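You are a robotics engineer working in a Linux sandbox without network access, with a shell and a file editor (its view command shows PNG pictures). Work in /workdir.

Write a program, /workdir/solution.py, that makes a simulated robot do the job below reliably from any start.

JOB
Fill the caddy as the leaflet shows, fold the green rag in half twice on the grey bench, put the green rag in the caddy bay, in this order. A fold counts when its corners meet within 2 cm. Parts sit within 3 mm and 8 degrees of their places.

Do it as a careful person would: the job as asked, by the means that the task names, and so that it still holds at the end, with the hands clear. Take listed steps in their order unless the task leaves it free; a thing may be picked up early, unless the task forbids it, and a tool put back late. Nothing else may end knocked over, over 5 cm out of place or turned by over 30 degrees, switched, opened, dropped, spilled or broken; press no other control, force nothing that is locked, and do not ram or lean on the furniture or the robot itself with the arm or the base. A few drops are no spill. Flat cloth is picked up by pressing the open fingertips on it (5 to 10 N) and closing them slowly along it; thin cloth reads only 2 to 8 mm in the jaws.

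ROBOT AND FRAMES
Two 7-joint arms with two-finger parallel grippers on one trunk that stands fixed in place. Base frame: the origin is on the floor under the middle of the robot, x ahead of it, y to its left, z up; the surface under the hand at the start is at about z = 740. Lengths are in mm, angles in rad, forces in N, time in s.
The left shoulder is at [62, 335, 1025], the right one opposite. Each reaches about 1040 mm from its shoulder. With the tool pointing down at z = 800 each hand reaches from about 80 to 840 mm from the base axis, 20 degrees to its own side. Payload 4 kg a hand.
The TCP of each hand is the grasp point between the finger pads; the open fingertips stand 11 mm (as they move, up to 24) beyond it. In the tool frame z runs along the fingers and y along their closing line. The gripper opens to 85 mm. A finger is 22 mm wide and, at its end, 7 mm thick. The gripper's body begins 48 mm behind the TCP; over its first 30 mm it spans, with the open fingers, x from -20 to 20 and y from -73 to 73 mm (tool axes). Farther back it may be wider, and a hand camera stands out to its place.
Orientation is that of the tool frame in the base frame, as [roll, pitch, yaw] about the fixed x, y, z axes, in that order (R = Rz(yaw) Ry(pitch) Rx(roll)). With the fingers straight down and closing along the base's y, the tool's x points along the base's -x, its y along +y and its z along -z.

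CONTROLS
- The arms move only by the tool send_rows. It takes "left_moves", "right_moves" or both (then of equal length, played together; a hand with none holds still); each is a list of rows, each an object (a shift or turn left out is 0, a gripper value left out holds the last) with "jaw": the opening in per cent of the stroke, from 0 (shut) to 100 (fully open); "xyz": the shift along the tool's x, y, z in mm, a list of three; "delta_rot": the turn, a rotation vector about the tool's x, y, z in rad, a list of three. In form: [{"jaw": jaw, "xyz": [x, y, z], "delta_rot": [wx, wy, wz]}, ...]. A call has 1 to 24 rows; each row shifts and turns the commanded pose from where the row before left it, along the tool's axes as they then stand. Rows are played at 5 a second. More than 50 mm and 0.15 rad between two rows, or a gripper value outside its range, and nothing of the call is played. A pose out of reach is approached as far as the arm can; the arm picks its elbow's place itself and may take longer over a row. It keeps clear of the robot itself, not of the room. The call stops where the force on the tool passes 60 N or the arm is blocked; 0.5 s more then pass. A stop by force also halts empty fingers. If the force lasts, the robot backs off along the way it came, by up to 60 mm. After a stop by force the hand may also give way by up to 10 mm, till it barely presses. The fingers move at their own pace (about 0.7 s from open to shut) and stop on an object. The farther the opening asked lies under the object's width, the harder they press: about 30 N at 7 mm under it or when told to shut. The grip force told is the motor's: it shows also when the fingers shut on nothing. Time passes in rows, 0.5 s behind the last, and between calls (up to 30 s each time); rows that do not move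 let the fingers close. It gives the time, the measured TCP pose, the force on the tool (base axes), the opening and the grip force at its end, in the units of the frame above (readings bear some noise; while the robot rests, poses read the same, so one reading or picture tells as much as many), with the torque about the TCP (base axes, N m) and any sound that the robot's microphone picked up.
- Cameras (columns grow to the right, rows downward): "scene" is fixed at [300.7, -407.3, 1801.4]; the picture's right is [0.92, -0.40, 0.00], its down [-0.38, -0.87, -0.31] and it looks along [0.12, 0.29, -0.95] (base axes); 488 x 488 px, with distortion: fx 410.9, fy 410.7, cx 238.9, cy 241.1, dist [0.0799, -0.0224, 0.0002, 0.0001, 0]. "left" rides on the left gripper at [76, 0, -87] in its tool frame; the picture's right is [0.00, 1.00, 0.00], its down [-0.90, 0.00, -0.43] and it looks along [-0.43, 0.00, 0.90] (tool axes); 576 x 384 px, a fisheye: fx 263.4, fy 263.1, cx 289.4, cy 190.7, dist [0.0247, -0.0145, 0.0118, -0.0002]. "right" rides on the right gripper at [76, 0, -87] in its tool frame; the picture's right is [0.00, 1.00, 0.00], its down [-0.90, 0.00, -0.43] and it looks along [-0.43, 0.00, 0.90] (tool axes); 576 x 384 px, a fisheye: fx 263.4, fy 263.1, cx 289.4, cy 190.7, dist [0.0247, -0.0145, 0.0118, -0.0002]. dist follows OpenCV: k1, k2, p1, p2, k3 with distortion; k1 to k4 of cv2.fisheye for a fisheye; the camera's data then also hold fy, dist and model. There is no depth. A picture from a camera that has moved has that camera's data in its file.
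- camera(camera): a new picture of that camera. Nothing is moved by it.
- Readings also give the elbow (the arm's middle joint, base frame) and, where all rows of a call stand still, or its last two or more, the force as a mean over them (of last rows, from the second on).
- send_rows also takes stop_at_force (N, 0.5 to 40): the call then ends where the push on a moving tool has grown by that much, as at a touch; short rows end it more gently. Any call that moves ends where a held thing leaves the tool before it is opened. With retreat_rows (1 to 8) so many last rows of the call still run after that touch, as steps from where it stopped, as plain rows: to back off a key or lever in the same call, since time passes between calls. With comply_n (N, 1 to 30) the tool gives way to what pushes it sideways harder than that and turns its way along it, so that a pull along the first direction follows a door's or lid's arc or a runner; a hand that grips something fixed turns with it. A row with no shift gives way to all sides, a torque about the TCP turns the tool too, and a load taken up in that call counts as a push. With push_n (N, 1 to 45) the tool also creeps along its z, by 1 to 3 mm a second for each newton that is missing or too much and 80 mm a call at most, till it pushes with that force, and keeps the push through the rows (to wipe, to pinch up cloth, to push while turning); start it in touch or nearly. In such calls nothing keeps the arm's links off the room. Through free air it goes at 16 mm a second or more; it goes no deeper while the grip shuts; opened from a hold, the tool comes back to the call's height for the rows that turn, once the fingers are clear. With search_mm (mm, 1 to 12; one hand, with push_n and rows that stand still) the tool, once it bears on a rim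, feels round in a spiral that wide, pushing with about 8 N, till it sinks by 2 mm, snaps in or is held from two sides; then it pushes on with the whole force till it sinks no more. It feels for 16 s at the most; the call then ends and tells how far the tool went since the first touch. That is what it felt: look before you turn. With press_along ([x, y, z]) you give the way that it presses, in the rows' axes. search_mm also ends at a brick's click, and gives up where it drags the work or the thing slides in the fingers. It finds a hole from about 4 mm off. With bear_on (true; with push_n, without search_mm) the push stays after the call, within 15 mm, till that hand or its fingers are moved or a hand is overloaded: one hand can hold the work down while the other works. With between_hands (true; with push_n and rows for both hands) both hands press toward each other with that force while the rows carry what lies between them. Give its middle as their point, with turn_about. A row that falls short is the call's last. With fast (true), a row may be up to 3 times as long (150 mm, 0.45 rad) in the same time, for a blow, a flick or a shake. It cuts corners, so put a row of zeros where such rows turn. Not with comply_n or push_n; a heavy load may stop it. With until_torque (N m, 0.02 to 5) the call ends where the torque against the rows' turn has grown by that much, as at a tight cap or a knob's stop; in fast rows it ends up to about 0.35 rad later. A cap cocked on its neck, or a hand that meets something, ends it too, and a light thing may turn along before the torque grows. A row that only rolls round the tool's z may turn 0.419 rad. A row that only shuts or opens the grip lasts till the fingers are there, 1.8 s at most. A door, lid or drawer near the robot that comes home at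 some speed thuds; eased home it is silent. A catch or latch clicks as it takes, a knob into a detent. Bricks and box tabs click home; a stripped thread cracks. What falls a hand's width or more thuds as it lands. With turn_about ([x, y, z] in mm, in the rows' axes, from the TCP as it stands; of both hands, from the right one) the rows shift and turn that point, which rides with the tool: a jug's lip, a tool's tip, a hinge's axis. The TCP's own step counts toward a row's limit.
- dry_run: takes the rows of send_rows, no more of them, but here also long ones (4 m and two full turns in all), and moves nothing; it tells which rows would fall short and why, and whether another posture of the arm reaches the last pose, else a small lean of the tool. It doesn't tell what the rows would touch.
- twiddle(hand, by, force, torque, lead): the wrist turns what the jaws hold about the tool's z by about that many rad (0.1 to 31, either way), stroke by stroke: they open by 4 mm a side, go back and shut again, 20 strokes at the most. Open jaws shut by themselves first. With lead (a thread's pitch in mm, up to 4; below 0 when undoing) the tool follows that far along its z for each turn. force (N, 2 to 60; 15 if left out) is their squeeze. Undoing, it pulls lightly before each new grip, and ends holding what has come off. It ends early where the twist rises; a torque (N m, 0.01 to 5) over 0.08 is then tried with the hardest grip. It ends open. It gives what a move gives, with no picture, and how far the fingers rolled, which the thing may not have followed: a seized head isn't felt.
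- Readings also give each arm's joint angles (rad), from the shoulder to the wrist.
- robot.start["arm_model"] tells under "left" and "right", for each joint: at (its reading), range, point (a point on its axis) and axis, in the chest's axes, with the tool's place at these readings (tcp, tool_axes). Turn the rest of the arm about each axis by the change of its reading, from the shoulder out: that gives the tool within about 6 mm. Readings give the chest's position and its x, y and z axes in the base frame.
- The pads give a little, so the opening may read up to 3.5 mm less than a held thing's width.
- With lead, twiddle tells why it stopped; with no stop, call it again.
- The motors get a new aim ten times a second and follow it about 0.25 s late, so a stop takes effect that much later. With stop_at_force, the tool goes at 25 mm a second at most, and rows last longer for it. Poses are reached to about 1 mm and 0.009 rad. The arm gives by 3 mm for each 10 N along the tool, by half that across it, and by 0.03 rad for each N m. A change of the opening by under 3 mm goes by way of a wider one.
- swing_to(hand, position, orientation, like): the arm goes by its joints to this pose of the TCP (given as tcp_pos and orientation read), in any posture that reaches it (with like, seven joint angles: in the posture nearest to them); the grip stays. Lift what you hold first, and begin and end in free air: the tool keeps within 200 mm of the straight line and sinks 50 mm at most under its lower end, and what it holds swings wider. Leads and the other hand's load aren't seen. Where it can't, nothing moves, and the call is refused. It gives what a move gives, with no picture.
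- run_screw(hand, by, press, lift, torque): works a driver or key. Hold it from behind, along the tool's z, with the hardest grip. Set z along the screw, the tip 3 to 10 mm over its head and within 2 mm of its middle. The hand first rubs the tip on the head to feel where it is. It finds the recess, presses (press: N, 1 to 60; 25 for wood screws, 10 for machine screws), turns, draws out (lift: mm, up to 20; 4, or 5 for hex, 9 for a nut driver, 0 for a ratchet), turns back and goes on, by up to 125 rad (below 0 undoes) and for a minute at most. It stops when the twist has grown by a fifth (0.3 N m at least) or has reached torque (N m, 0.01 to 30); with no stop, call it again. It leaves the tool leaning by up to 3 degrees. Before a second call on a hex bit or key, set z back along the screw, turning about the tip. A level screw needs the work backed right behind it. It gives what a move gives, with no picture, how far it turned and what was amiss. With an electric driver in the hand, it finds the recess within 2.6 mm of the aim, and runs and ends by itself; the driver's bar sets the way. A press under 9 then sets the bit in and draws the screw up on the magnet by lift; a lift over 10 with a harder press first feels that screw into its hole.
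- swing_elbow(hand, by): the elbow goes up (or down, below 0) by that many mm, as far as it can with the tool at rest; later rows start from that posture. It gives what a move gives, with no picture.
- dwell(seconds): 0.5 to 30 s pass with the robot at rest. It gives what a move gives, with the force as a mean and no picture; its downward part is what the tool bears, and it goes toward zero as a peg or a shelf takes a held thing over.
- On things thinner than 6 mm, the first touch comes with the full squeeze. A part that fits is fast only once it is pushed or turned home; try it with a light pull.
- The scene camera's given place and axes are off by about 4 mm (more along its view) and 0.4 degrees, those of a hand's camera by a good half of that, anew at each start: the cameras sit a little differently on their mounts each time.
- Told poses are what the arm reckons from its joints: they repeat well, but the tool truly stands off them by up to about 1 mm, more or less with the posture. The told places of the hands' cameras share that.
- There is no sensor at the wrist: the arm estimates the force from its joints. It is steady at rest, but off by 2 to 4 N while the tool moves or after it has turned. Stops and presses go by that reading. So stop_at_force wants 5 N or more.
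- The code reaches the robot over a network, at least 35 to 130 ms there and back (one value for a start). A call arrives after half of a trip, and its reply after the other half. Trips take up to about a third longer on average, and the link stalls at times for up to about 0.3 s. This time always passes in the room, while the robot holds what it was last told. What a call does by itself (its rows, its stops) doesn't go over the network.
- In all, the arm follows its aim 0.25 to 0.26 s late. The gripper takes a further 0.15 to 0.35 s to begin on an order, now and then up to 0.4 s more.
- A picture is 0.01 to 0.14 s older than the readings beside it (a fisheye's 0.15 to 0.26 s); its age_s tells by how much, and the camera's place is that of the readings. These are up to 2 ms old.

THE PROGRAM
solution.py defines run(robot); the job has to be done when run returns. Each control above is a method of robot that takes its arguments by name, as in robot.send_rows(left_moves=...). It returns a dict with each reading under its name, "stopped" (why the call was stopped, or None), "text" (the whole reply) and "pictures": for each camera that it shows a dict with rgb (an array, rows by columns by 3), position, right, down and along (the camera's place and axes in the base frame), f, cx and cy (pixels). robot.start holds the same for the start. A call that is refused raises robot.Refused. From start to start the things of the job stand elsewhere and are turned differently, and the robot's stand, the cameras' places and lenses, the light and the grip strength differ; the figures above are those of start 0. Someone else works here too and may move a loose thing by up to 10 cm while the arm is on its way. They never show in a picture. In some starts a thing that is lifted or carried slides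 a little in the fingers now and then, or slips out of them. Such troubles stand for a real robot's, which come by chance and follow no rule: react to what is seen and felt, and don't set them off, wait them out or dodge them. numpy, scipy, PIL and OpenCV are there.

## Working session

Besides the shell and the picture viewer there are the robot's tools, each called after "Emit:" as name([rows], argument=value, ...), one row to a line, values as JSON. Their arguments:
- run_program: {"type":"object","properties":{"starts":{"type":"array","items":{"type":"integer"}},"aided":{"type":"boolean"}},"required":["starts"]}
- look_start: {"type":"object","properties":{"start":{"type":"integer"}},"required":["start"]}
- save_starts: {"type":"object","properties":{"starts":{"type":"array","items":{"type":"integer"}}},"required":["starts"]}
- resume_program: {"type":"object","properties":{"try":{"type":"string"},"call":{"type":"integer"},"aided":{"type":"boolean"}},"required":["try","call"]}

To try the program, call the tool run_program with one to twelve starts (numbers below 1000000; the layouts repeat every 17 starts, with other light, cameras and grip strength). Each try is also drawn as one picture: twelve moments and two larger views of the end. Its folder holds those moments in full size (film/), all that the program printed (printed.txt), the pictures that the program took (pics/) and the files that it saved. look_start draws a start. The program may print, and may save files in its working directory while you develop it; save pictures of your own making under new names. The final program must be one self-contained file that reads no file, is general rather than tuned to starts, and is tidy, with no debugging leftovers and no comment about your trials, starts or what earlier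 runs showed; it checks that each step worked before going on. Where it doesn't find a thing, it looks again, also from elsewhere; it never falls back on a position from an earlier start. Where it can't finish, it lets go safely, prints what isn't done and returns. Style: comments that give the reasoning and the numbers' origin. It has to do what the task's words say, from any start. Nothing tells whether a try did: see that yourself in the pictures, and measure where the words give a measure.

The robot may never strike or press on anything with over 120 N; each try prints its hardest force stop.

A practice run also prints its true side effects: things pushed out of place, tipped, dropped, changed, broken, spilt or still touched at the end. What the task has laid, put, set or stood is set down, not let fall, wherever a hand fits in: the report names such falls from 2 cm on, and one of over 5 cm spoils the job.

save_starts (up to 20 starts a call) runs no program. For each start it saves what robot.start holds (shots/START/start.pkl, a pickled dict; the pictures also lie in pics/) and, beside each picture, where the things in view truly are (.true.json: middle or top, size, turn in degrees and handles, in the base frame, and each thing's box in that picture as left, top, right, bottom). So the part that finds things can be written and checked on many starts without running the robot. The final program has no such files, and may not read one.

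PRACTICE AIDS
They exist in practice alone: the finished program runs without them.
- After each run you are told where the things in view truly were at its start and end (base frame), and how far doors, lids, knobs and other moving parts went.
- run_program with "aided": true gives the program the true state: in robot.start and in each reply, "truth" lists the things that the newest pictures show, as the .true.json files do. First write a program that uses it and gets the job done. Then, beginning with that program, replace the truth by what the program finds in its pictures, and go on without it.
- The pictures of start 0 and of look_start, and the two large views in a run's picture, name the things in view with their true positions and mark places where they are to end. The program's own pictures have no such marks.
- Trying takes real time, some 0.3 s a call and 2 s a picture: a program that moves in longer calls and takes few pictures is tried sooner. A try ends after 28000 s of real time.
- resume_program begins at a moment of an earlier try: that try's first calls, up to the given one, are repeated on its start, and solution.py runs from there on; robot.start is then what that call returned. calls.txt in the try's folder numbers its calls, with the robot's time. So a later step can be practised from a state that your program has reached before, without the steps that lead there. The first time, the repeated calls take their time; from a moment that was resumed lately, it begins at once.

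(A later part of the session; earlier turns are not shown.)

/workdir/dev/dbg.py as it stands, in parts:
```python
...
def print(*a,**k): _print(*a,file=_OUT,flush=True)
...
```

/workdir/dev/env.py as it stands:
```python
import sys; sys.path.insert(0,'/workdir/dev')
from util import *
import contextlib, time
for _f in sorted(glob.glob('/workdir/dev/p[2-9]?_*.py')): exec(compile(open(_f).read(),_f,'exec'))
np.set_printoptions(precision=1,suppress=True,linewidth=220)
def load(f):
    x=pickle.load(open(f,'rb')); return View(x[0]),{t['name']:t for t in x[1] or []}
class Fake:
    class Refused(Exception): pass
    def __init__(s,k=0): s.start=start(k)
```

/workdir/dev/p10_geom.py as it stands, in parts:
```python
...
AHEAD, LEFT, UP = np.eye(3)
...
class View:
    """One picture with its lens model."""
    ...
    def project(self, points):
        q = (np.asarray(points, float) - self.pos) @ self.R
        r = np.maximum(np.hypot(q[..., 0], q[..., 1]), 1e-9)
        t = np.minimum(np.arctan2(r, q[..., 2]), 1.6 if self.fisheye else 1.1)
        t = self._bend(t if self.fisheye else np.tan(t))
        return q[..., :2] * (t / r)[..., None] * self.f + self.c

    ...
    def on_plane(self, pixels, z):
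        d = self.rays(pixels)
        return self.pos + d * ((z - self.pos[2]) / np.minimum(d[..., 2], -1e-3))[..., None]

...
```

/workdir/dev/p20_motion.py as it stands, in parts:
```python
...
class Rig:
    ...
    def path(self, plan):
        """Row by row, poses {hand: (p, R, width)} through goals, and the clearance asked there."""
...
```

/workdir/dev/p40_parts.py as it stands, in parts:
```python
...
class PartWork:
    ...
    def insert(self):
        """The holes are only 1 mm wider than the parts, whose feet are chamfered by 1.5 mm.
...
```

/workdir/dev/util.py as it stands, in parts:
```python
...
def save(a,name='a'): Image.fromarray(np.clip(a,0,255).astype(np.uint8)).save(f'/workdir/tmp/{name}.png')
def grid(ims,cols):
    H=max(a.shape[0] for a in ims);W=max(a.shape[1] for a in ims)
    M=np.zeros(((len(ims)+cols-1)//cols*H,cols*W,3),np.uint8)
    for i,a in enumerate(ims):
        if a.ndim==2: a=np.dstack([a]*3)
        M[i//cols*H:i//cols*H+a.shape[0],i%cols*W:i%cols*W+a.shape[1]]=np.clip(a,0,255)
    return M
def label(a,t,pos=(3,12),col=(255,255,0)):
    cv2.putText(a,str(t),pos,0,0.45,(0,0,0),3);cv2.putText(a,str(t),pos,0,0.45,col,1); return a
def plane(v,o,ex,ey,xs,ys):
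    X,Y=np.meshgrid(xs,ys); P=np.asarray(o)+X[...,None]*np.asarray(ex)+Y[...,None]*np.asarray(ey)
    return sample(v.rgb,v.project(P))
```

```bash
cd /workdir; for d in runs/050_*; do echo "== $d"; cut -c1-150 $d/out.txt; done
```

```text
== runs/050_start0
[5 v0 t=16] layout 0
[9 v1 t=21] draw_out
[14 v1 t=34] take L w2.9 c3@32
[27 v2 t=69] take L w6.5 c2@27 R w2.9 c0@46 d229
[33 v2 t=82] laid z[14, 2, 1, 1] span 253 open 0.29 4.0 2.9
[35 v2 t=85] ends
[39 v3 t=93] draw_out
[44 v3 t=110] take L w4.0 c1@34
  !55 STOP stopped in row 6 (left hand): the held thing left the tool; the commanded pose is now the measured one
rag: the fingers missed the cloth
[70 v5 t=172] take L w3.6 c1@9 R w2.9 c2@82 d213
[76 v5 t=185] laid z[40, 13, 2, 13] span 212 open 0.34 3.6 2.9
[78 v5 t=188] ends
[82 v6 t=196] draw_out
[88 v6 t=216] take L w3.2 c2@73
[101 v7 t=251] take L w2.9 c2@54 R w3.6 c0@39 d230
[107 v7 t=266] laid z[1, 21, 33, 3] span 276 open 0.45 2.9 3.6
[109 v7 t=270] ends
[113 v8 t=278] draw_out
[118 v8 t=297] take L w4.8 c0@32
[131 v9 t=330] take L w4.4 c0@41 R w2.5 c2@38 d223
[137 v9 t=344] laid z[45, 1, 16, 27] span 260 open 0.27 4.4 2.5
[139 v9 t=346] ends
[143 v10 t=355] draw_out
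[148 v10 t=370] take L w2.5 c1@39
rag: the fingers missed the cloth
[174 v12 t=440] take L w4.0 c1@23 R w2.1 c3@35 d246
[180 v12 t=453] laid z[1, 25, 1, 10] span 289 open 0.31 4.0 2.1
[182 v12 t=456] ends
[182 v12 t=456] TIME
== runs/050_start1
[5 v0 t=16] layout 1
[9 v1 t=22] draw_out
[14 v1 t=34] take L w7.2 c2@20
[27 v2 t=70] take L w6.0 c2@42 R w4.4 c0@29 d211
[33 v2 t=85] laid z[1, 1, 50, 1] span 231 open 0.3 6.0 2.8
[35 v2 t=89] ends
[39 v3 t=97] draw_out
[44 v3 t=111] take L w2.4 c0@12
[57 v4 t=147] take L w3.6 c0@30 R w2.8 c2@51 d255
[63 v4 t=163] laid z[2, 1, 36, 5] span 307 open 0.39 3.6 2.8
[65 v4 t=166] ends
[74 v5 t=194] take L w2.0 c0@23 R w2.4 c3@49 d135
[80 v5 t=206] laid z[7, 1, 1, 8] span 104 open 0.55 2.0 2.4
[82 v5 t=209] thread
[91 v6 t=236] take L w7.2 c0@68 R w2.4 c3@25 d185
[97 v6 t=250] laid z[15, 4, 8, 1] span 170 open 0.47 6.8 2.4
[99 v6 t=252] thread
[108 v7 t=279] take L w2.4 c0@42 R w2.4 c3@49 d180
[114 v7 t=292] laid z[19, 2, 1, 3] span 193 open 0.6 2.8 2.4
[116 v7 t=295] thread
[125 v8 t=322] take L w10.0 c1@37 R w2.4 c2@22 d213
[131 v8 t=335] laid z[9, 1, 2, 3] span 214 open 0.7 10.0 2.4
[133 v8 t=337] edge
[142 v9 t=365] take L w2.8 c0@20 R w2.0 c3@26 d210
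[148 v9 t=378] laid z[12, 3, 1, 9] span 210 open 0.62 2.8 2.0
[150 v9 t=381] edge
[159 v10 t=411] take L w4.0 c0@32 R w2.0 c3@20 d203
[165 v10 t=424] laid z[47, 9, 3, 31] span 212 open 0.62 4.0 2.0
[167 v10 t=427] edge
[167 v10 t=427] TIME
== runs/050_start3
[6 v0 t=19] layout 3
[10 v1 t=23] draw_out
[15 v1 t=39] take L w3.6 c3@21
[28 v2 t=75] take L w4.0 c3@40 R w4.4 c0@38 d191
[34 v2 t=88] laid z[30, 8, 3, 4] span 212 open 0.25 4.0 4.4
[36 v2 t=91] ends
[40 v3 t=100] draw_out
[45 v3 t=116] take L w3.6 c0@36
[59 v4 t=155] take L w4.4 c0@36 R w4.4 c3@34 d210
[65 v4 t=167] laid z[1, 2, 5, 1] span 217 open 0.4 4.4 4.4
[67 v4 t=170] ends
[71 v5 t=178] draw_out
[76 v5 t=196] take L w2.4 c2@40
rag: the fingers missed the cloth
[102 v7 t=255] take L w12.8 c2@57 R w1.6 c1@4 d224
[108 v7 t=269] laid z[6, 2, 1, 27] span 279 open 0.72 12.4 1.6
[110 v7 t=272] ends
[119 v8 t=296] take L w2.4 c3@31 R w2.8 c0@31 d246
[125 v8 t=309] laid z[1, 1, 8, 1] span 243 open 0.85 2.4 2.8
[127 v8 t=312] edge
[136 v9 t=343] take L w2.8 c2@27 R w2.8 c1@29 d261
[142 v9 t=355] laid z[1, 3, 4, 14] span 258 open 0.82 2.8 2.8
[144 v9 t=358] edge
[148 v10 t=366] FOLD1 line at [137.6, 146.7] z [1, 3, 8, 14]
[153 v10 t=389] take L w2.4 c2@59 R w2.0 c1@60 d244
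[159 v10 t=400] laid z[3, 1, -9, 13] span 242 open 0.48 2.4 2.0
[165 v11 t=412] HALF top-bottom [[-9, 0], [-3, 0]] z [3, 1, -12, 13] [299.9 142.7   0.9]
[172 v12 t=430] held 2.8 moved-fixed [-6, -9, -12] max 13 x [-6, 0, 2, 4] y [-5, -4, 5, 4] z [3, 1, 23, 4]
[175 v12 t=434] off moved-fixed [-6, -9, -10] max 14 x [-7, 0, 3, 3] y [-5, -4, 5, 4] z [2, 1, 19, 4]
[178 v13 t=438] QUARTER [147.5 145.4   0.9] moved-fixed [-6, -9, -10] max 14 x [-7, 0, 3, 3] y [-5, -4, 5, 4] z [2, 1, 19, 4]
[186 v13 t=462] held 4.0 moved-fixed [-6, -12, -6] max 26 x [-6, -1, 9, -3] y [-1, -11, 13, -1] z [7, 7, 18, 9]
[189 v13 t=466] off moved-fixed [-6, -12, -6] max 26 x [-6, -1, 10, -4] y [-1, -11, 13, -1] z [7, 7, 18, 9]
[189 v13 t=466] STOWED max 26 x [-6, -1, 10, -4] y [-1, -11, 13, -1] z [7, 7, 18, 9] centre [ 1.9 -2.6  4. ] None 0.28
[192 v14 t=471] END max 26 x [-6, -1, 10, -4] y [-1, -11, 13, -1] z [7, 7, 18, 9]
== runs/050_start5
[6 v0 t=19] layout 5
[10 v1 t=24] draw_out
[15 v1 t=35] take L w4.4 c3@30
rag: the fingers missed the cloth
[41 v3 t=101] take L w4.4 c3@28 R w2.0 c1@37 d244
[47 v3 t=116] laid z[1, 32, 1, 13] span 306 open 0.42 4.4 2.0
[49 v3 t=118] ends
[53 v4 t=126] draw_out
[59 v4 t=142] take L w4.1 c3@32
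[73 v5 t=181] take L w4.8 c3@46 R w2.4 c1@41 d210
[79 v5 t=195] laid z[28, 6, 1, 8] span 260 open 0.22 4.8 2.4
[81 v5 t=198] ends
[85 v6 t=206] draw_out
[90 v6 t=222] take L w3.7 c1@45
[103 v7 t=256] take L w2.0 c2@51 R w3.7 c3@38 d242
[109 v7 t=270] laid z[1, 1, 10, 26] span 290 open 0.35 2.0 3.7
[111 v7 t=273] ends
[115 v8 t=281] draw_out
[120 v8 t=292] take L w4.1 c3@42
[133 v9 t=332] take L w6.8 c3@35 R w2.4 c1@29 d193
[139 v9 t=346] laid z[1, 11, 9, 4] span 233 open 0.2 6.5 2.4
[141 v9 t=349] ends
[145 v10 t=357] draw_out
  !148 STOP stopped in row 10 (left hand): the held thing left the tool; the commanded pose is now the measured one
rag: the fingers missed the cloth
[161 v11 t=398] take L w4.8 c3@23 R w2.4 c1@36 d221
[167 v11 t=412] laid z[1, 3, 3, 1] span 252 open 0.22 5.1 2.4
[169 v11 t=415] ends
[173 v12 t=423] draw_out
[178 v12 t=437] take L w5.4 c3@48
[184 v12 t=453] TIME
== runs/050_start6
[5 v0 t=17] layout 6
[9 v1 t=22] draw_out
[14 v1 t=39] take L w3.1 c3@14
[27 v2 t=77] take L w3.6 c3@35 R w2.4 c0@15 d242
[33 v2 t=92] laid z[9, 34, 1, 6] span 266 open 0.25 3.6 2.4
[35 v2 t=95] ends
[39 v3 t=103] draw_out
[44 v3 t=118] take L w1.6 c0@17
[57 v4 t=149] take L w3.1 c0@57 R w3.1 c2@36 d267
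[63 v4 t=162] laid z[25, 1, 23, 23] span 297 open 0.41 3.1 3.1
[65 v4 t=165] ends
[74 v5 t=191] take L w3.6 c0@116 R w1.9 c3@46 d138
[80 v5 t=205] laid z[1, 1, 1, 16] span 120 open 0.43 3.6 1.9
[82 v5 t=208] thread
[91 v6 t=237] take L w3.6 c0@28 R w2.4 c2@37 d225
[97 v6 t=253] laid z[16, 10, 14, 6] span 301 open 0.33 3.1 2.4
[99 v6 t=256] ends
[103 v7 t=264] draw_out
[108 v7 t=281] take L w3.1 c0@62
[122 v8 t=318] take L w4.3 c0@49 R w1.9 c2@43 d233
[128 v8 t=332] laid z[24, 6, 24, 1] span 256 open 0.31 4.3 2.4
[130 v8 t=335] ends
[134 v9 t=344] draw_out
[140 v9 t=360] take L w7.6 c0@45
[154 v10 t=400] take L w4.3 c0@16 R w2.9 c2@31 d165
[160 v10 t=414] laid z[17, 1, 7, 7] span 175 open 0.17 4.3 2.9
[162 v10 t=418] ends
[166 v11 t=426] draw_out
[171 v11 t=445] take L w3.6 c2@24
[176 v11 t=457] TIME
== runs/050_start7
[5 v0 t=16] layout 7
[9 v1 t=21] draw_out
[14 v1 t=39] take L w4.3 c3@62
[27 v2 t=76] take L w4.1 c3@58 R w4.9 c0@35 d217
[33 v2 t=90] laid z[6, 1, 40, 1] span 256 open 0.34 4.1 4.3
[35 v2 t=93] ends
[39 v3 t=101] draw_out
[44 v3 t=118] take L w3.2 c0@41
[57 v4 t=154] take L w7.6 c0@51 R w2.4 c2@35 d248
[63 v4 t=167] laid z[52, 1, 23, 4] span 289 open 0.33 8.1 2.4
[65 v4 t=170] ends
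[69 v5 t=178] draw_out
[74 v5 t=194] take L w1.6 c1@26
[87 v6 t=229] take L w2.7 c1@38 R w2.7 c3@53 d245
[93 v6 t=243] laid z[1, 10, 5, 1] span 287 open 0.43 2.7 2.4
[95 v6 t=247] ends
[104 v7 t=274] take L w3.2 c1@98 R w3.5 c0@97 d137
[110 v7 t=288] laid z[5, 1, 6, 1] span 126 open 0.4 2.4 2.4
[112 v7 t=292] thread
[121 v8 t=322] take L w2.7 c2@75 R w1.9 c3@65 d213
[127 v8 t=335] laid z[1, 8, 12, 3] span 230 open 0.62 2.7 2.4
[129 v8 t=338] thread
[138 v9 t=366] take L w3.5 c2@47 R w3.2 c3@41 d242
[144 v9 t=379] laid z[1, 8, 3, 3] span 247 open 0.56 3.5 3.2
[146 v9 t=382] edge
[155 v10 t=410] take L w2.7 c1@24 R w2.4 c0@28 d259
[161 v10 t=422] laid z[4, 6, 1, 1] span 261 open 0.84 3.2 2.4
[163 v10 t=425] edge
[163 v10 t=425] TIME
```

```bash
cd /workdir; export OMP_NUM_THREADS=1; cat > tmp/seq.py <<'E'
import sys; sys.path.insert(0,'/workdir/dev')
from env import *
# seq.py cols size run[:k,k] ... rectified views (fixed scale) with true corners
cols,size=int(sys.argv[1]),int(sys.argv[2]); ims=[]
for a in sys.argv[3:]:
    run,_,ks=a.partition(':'); fs=sorted(glob.glob(f'/workdir/runs/{run}/v*.pkl'))
    for f in ([fs[int(k)-(int(k)>0)] for k in ks.split(',')] if ks else fs):
        pic,tr,rd=pickle.load(open(f,'rb')); v=View(pic,rd['mount']); t={x['name']:x for x in tr}.get('green rag')
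        if not t: continue
        c=np.array(t['centre']); c[2]=745; r=215; st=np.linspace(-r,r,size)
        im=plane(v,c,-LEFT,-AHEAD,st,st).copy()
        for i,p in enumerate(t['own_corners']):
            q=v.on_plane(v.project(np.array(p)),c[2])-c; cv2.circle(im,(int((r-q[1])/r*size/2),int((r-q[0])/r*size/2)),3,[(255,0,0),(0,0,255),(255,0,255),(0,0,0)][i],-1)
        ims.append(label(im,run[:3]+run[9:]+' '+os.path.basename(f)[2:4]))
save(grid(ims,min(len(ims),cols)))
E
python3 tmp/seq.py 6 260 050_start0 050_start5
```

```text
(no output)
```

View /workdir/tmp/a.png

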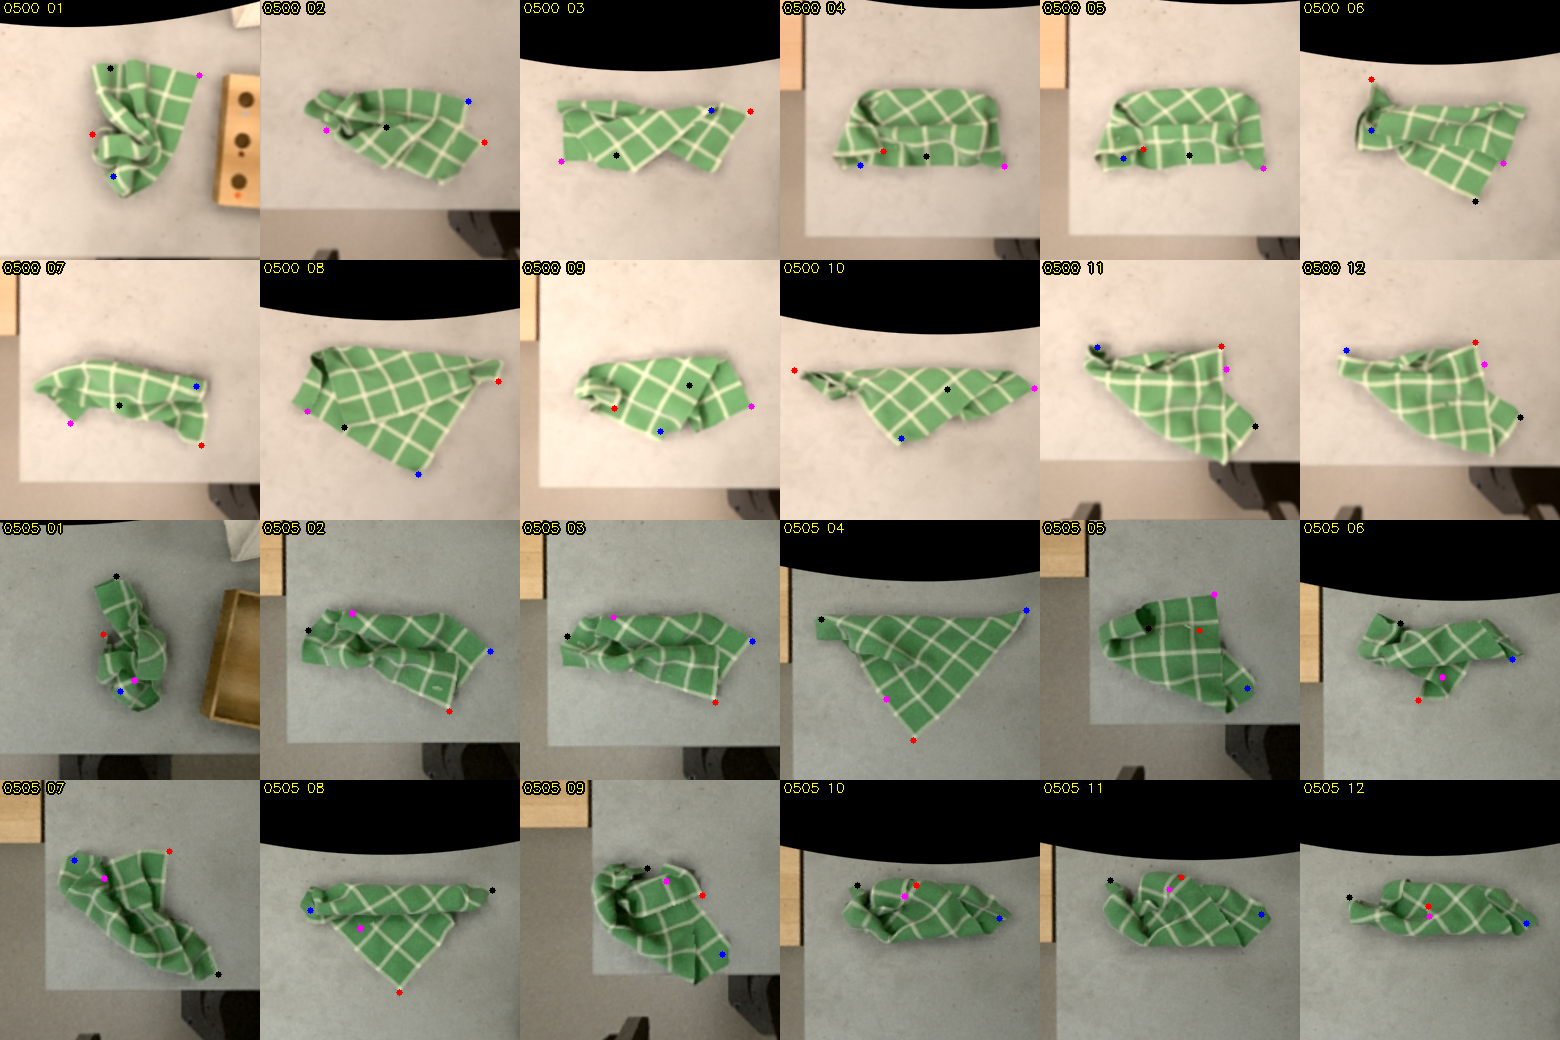

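```bash
cd /workdir; export OMP_NUM_THREADS=1; python3 tmp/seq.py 6 260 050_start1:4,5,6,7,8,9,10 050_start3:6,7,8,9,10,11,13,14 050_start7:4,5,6,7,8,9,10; python3 - <<'E'
import json
last=0
for l in open('/workdir/runs/050_start7/log.jsonl'):
    r=json.loads(l)
    if 129<=r['n']<=147: print(r['n'],r['control'],round(r['clock']-last,1),r['real'],r['args'])
    last=r['clock']
E
```

```text
Traceback (most recent call last):
  File "<stdin>", line 6, in <module>
KeyError: 'clock'
```

View /workdir/tmp/a.png

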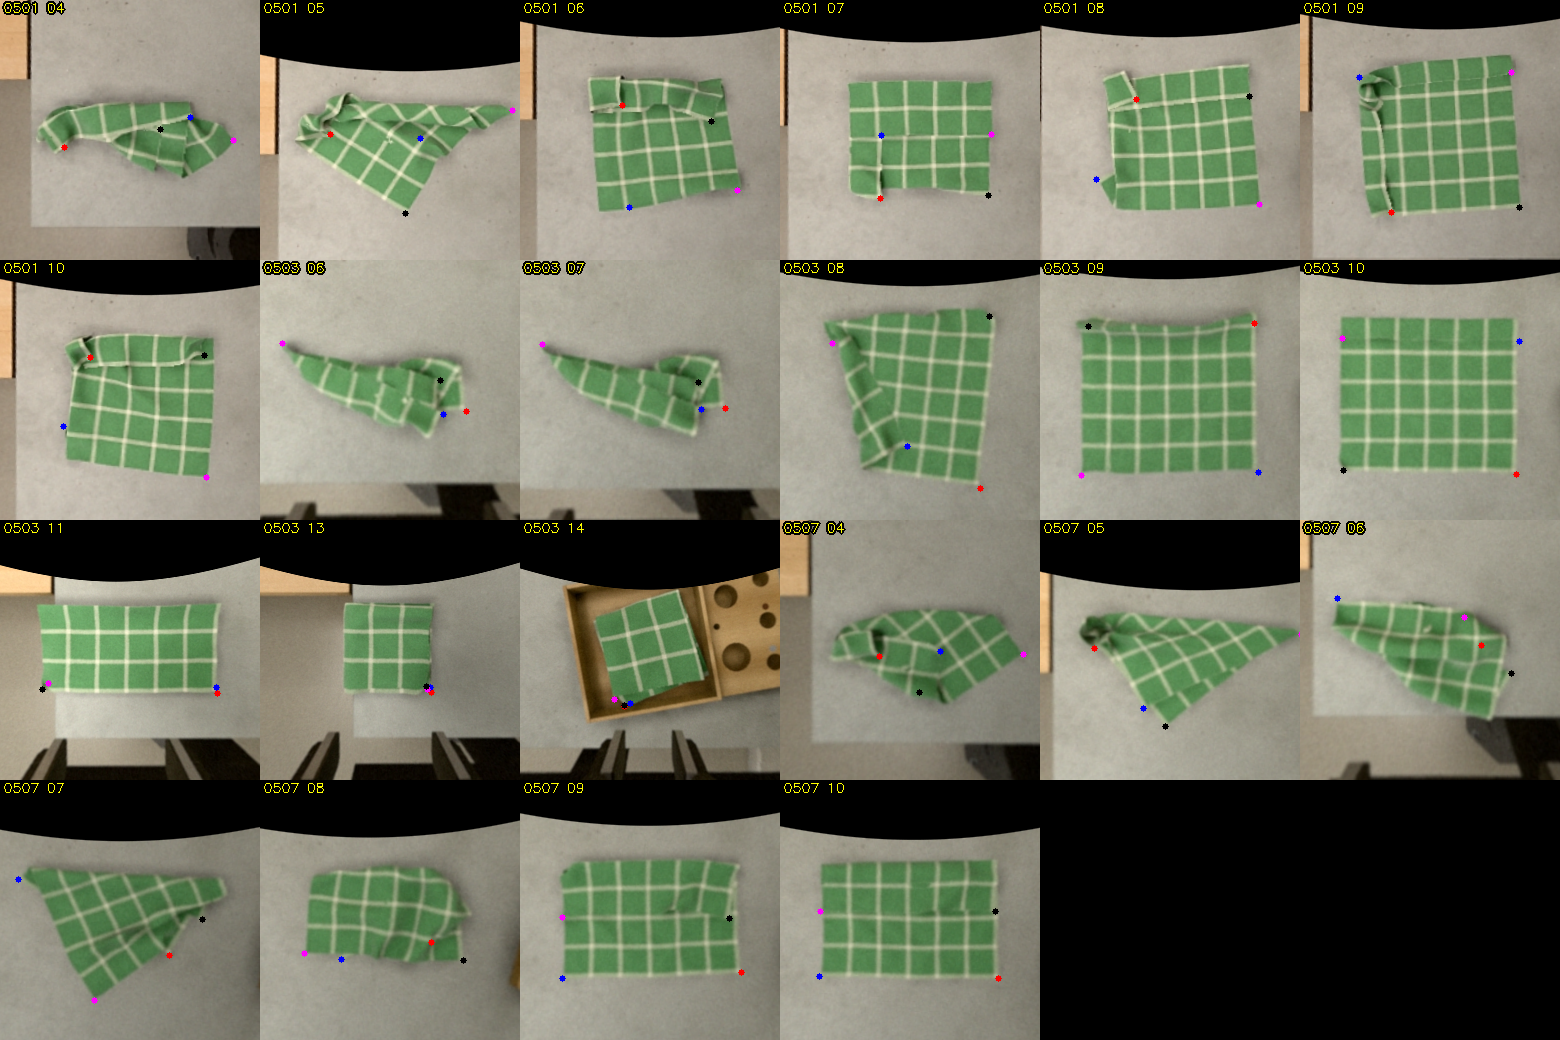

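```bash
cd /workdir; python3 - <<'E'
import json
last=0;lr=0
for l in open('/workdir/runs/050_start7/log.jsonl'):
    r=json.loads(l); c=r.get('clock',last)
    if 129<=r['n']<=147 or 36<=r['n']<=50: print(r['n'],r['control'],round(c-last,1),round(r['real']-lr,1),r['args'],r.get('left_tcp_pos'),r.get('left_gripper_width'),r.get('left_force'))
    last=c;lr=r['real']
E
```

```text
36 send_rows 3.8 2.8 {} [609.7, 389.6, 849.5] 38.1 [0.1, 0.0, 0.4]
37 send_rows 3.7 4.0 {} [475.5, 260.9, 1160.5] 59.9 [2.8, 1.2, 0.7]
38 dwell 1.1 1.0 {'seconds': 0.5} [475.8, 261.3, 1160.0] 59.9 [2.6, 1.4, 1.1]
39 camera 0.0 1.1 {'camera': 'left'} None None None
40 send_rows 5.8 9.4 {} [626.2, 154.2, 765.7] 48.1 [1.0, 0.7, 1.2]
41 send_rows 1.2 2.9 {'push_n': 7} [626.9, 153.7, 763.7] 48.3 [0.3, 0.4, 5.7]
42 send_rows 7.6 21.7 {'push_n': 7} [627.7, 153.3, 766.6] 3.2 [0.1, -0.4, 6.9]
43 send_rows 1.0 4.1 {} [625.9, 153.9, 780.3] 3.2 [-0.4, -0.1, 0.7]
44 send_rows 0.8 2.2 {} [626.0, 153.9, 780.3] 3.2 [-0.1, 0.2, 0.6]
45 send_rows 3.6 11.1 {} [406.4, 97.5, 1138.8] 3.2 [0.7, -0.2, 0.0]
46 dwell 1.4 3.4 {'seconds': 0.8} [406.7, 97.6, 1138.5] 3.2 [0.3, -0.3, 0.0]
47 send_rows 4.1 13.7 {} [473.8, 420.9, 789.8] 3.2 [0.0, 1.1, 1.5]
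48 send_rows 1.2 2.2 {} [473.6, 421.2, 789.9] 38.3 [-0.3, 1.0, 1.2]
49 send_rows 1.3 2.1 {} [473.6, 421.7, 862.1] 38.3 [1.2, 0.0, 1.6]
50 send_rows 3.3 4.7 {} [474.7, 262.1, 1160.8] 60.5 [1.1, 0.0, 0.7]
129 send_rows 1.3 1.9 {} [610.0, 376.6, 850.6] 38.9 [-0.4, 0.0, -1.4]
130 send_rows 3.2 1.8 {} [610.1, 376.5, 850.5] 38.9 [0.0, 0.2, -0.6]
131 send_rows 3.7 2.3 {} [474.1, 260.7, 1159.0] 60.8 [1.7, 0.8, -0.1]
132 dwell 1.1 0.5 {'seconds': 0.5} [474.1, 261.0, 1159.0] 60.8 [1.8, 1.1, 0.6]
133 camera 0.0 1.0 {'camera': 'left'} None None None
134 send_rows 6.1 6.0 {} [598.3, 373.2, 766.8] 48.9 [1.3, -0.3, -0.5]
135 send_rows 1.9 4.0 {'push_n': 7} [599.1, 373.4, 760.5] 62.9 [1.0, 0.2, 4.1]
136 send_rows 9.0 28.9 {'push_n': 7} [599.6, 373.5, 766.4] 4.9 [-0.1, -0.9, 6.4]
137 send_rows 2.2 6.3 {} [598.1, 373.1, 780.2] 3.5 [0.1, -0.7, -0.8]
138 send_rows 0.9 1.7 {} [598.1, 373.2, 780.2] 3.5 [0.1, -0.8, -0.8]
139 send_rows 1.2 3.6 {} [598.5, 373.3, 849.9] 3.5 [0.6, 0.3, -1.3]
140 send_rows 2.6 8.5 {} [354.4, 379.0, 1064.0] 3.5 [0.8, 0.3, -0.8]
141 send_rows 2.0 6.0 {'stop_at_force': 5.5} [355.1, 401.6, 1065.1] 3.5 [-0.5, -3.0, -0.8]
142 send_rows 1.0 3.0 {} [320.6, 385.3, 1049.0] 3.5 [-1.0, -0.1, 0.6]
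143 dwell 1.6 4.7 {'seconds': 1.0} [320.6, 385.3, 1049.0] 3.5 [-1.1, -0.1, 0.7]
144 send_rows 4.4 15.0 {} [609.4, 383.8, 777.1] 3.5 [-1.8, 0.0, -0.6]
145 send_rows 1.6 3.8 {} [609.5, 383.5, 777.6] 38.3 [-1.8, 0.0, -0.3]
146 send_rows 1.4 2.5 {} [609.4, 382.8, 850.3] 38.3 [-0.1, -0.5, 0.9]
147 send_rows 3.3 2.1 {} [609.6, 382.6, 849.9] 38.3 [0.8, 0.2, 0.2]
```

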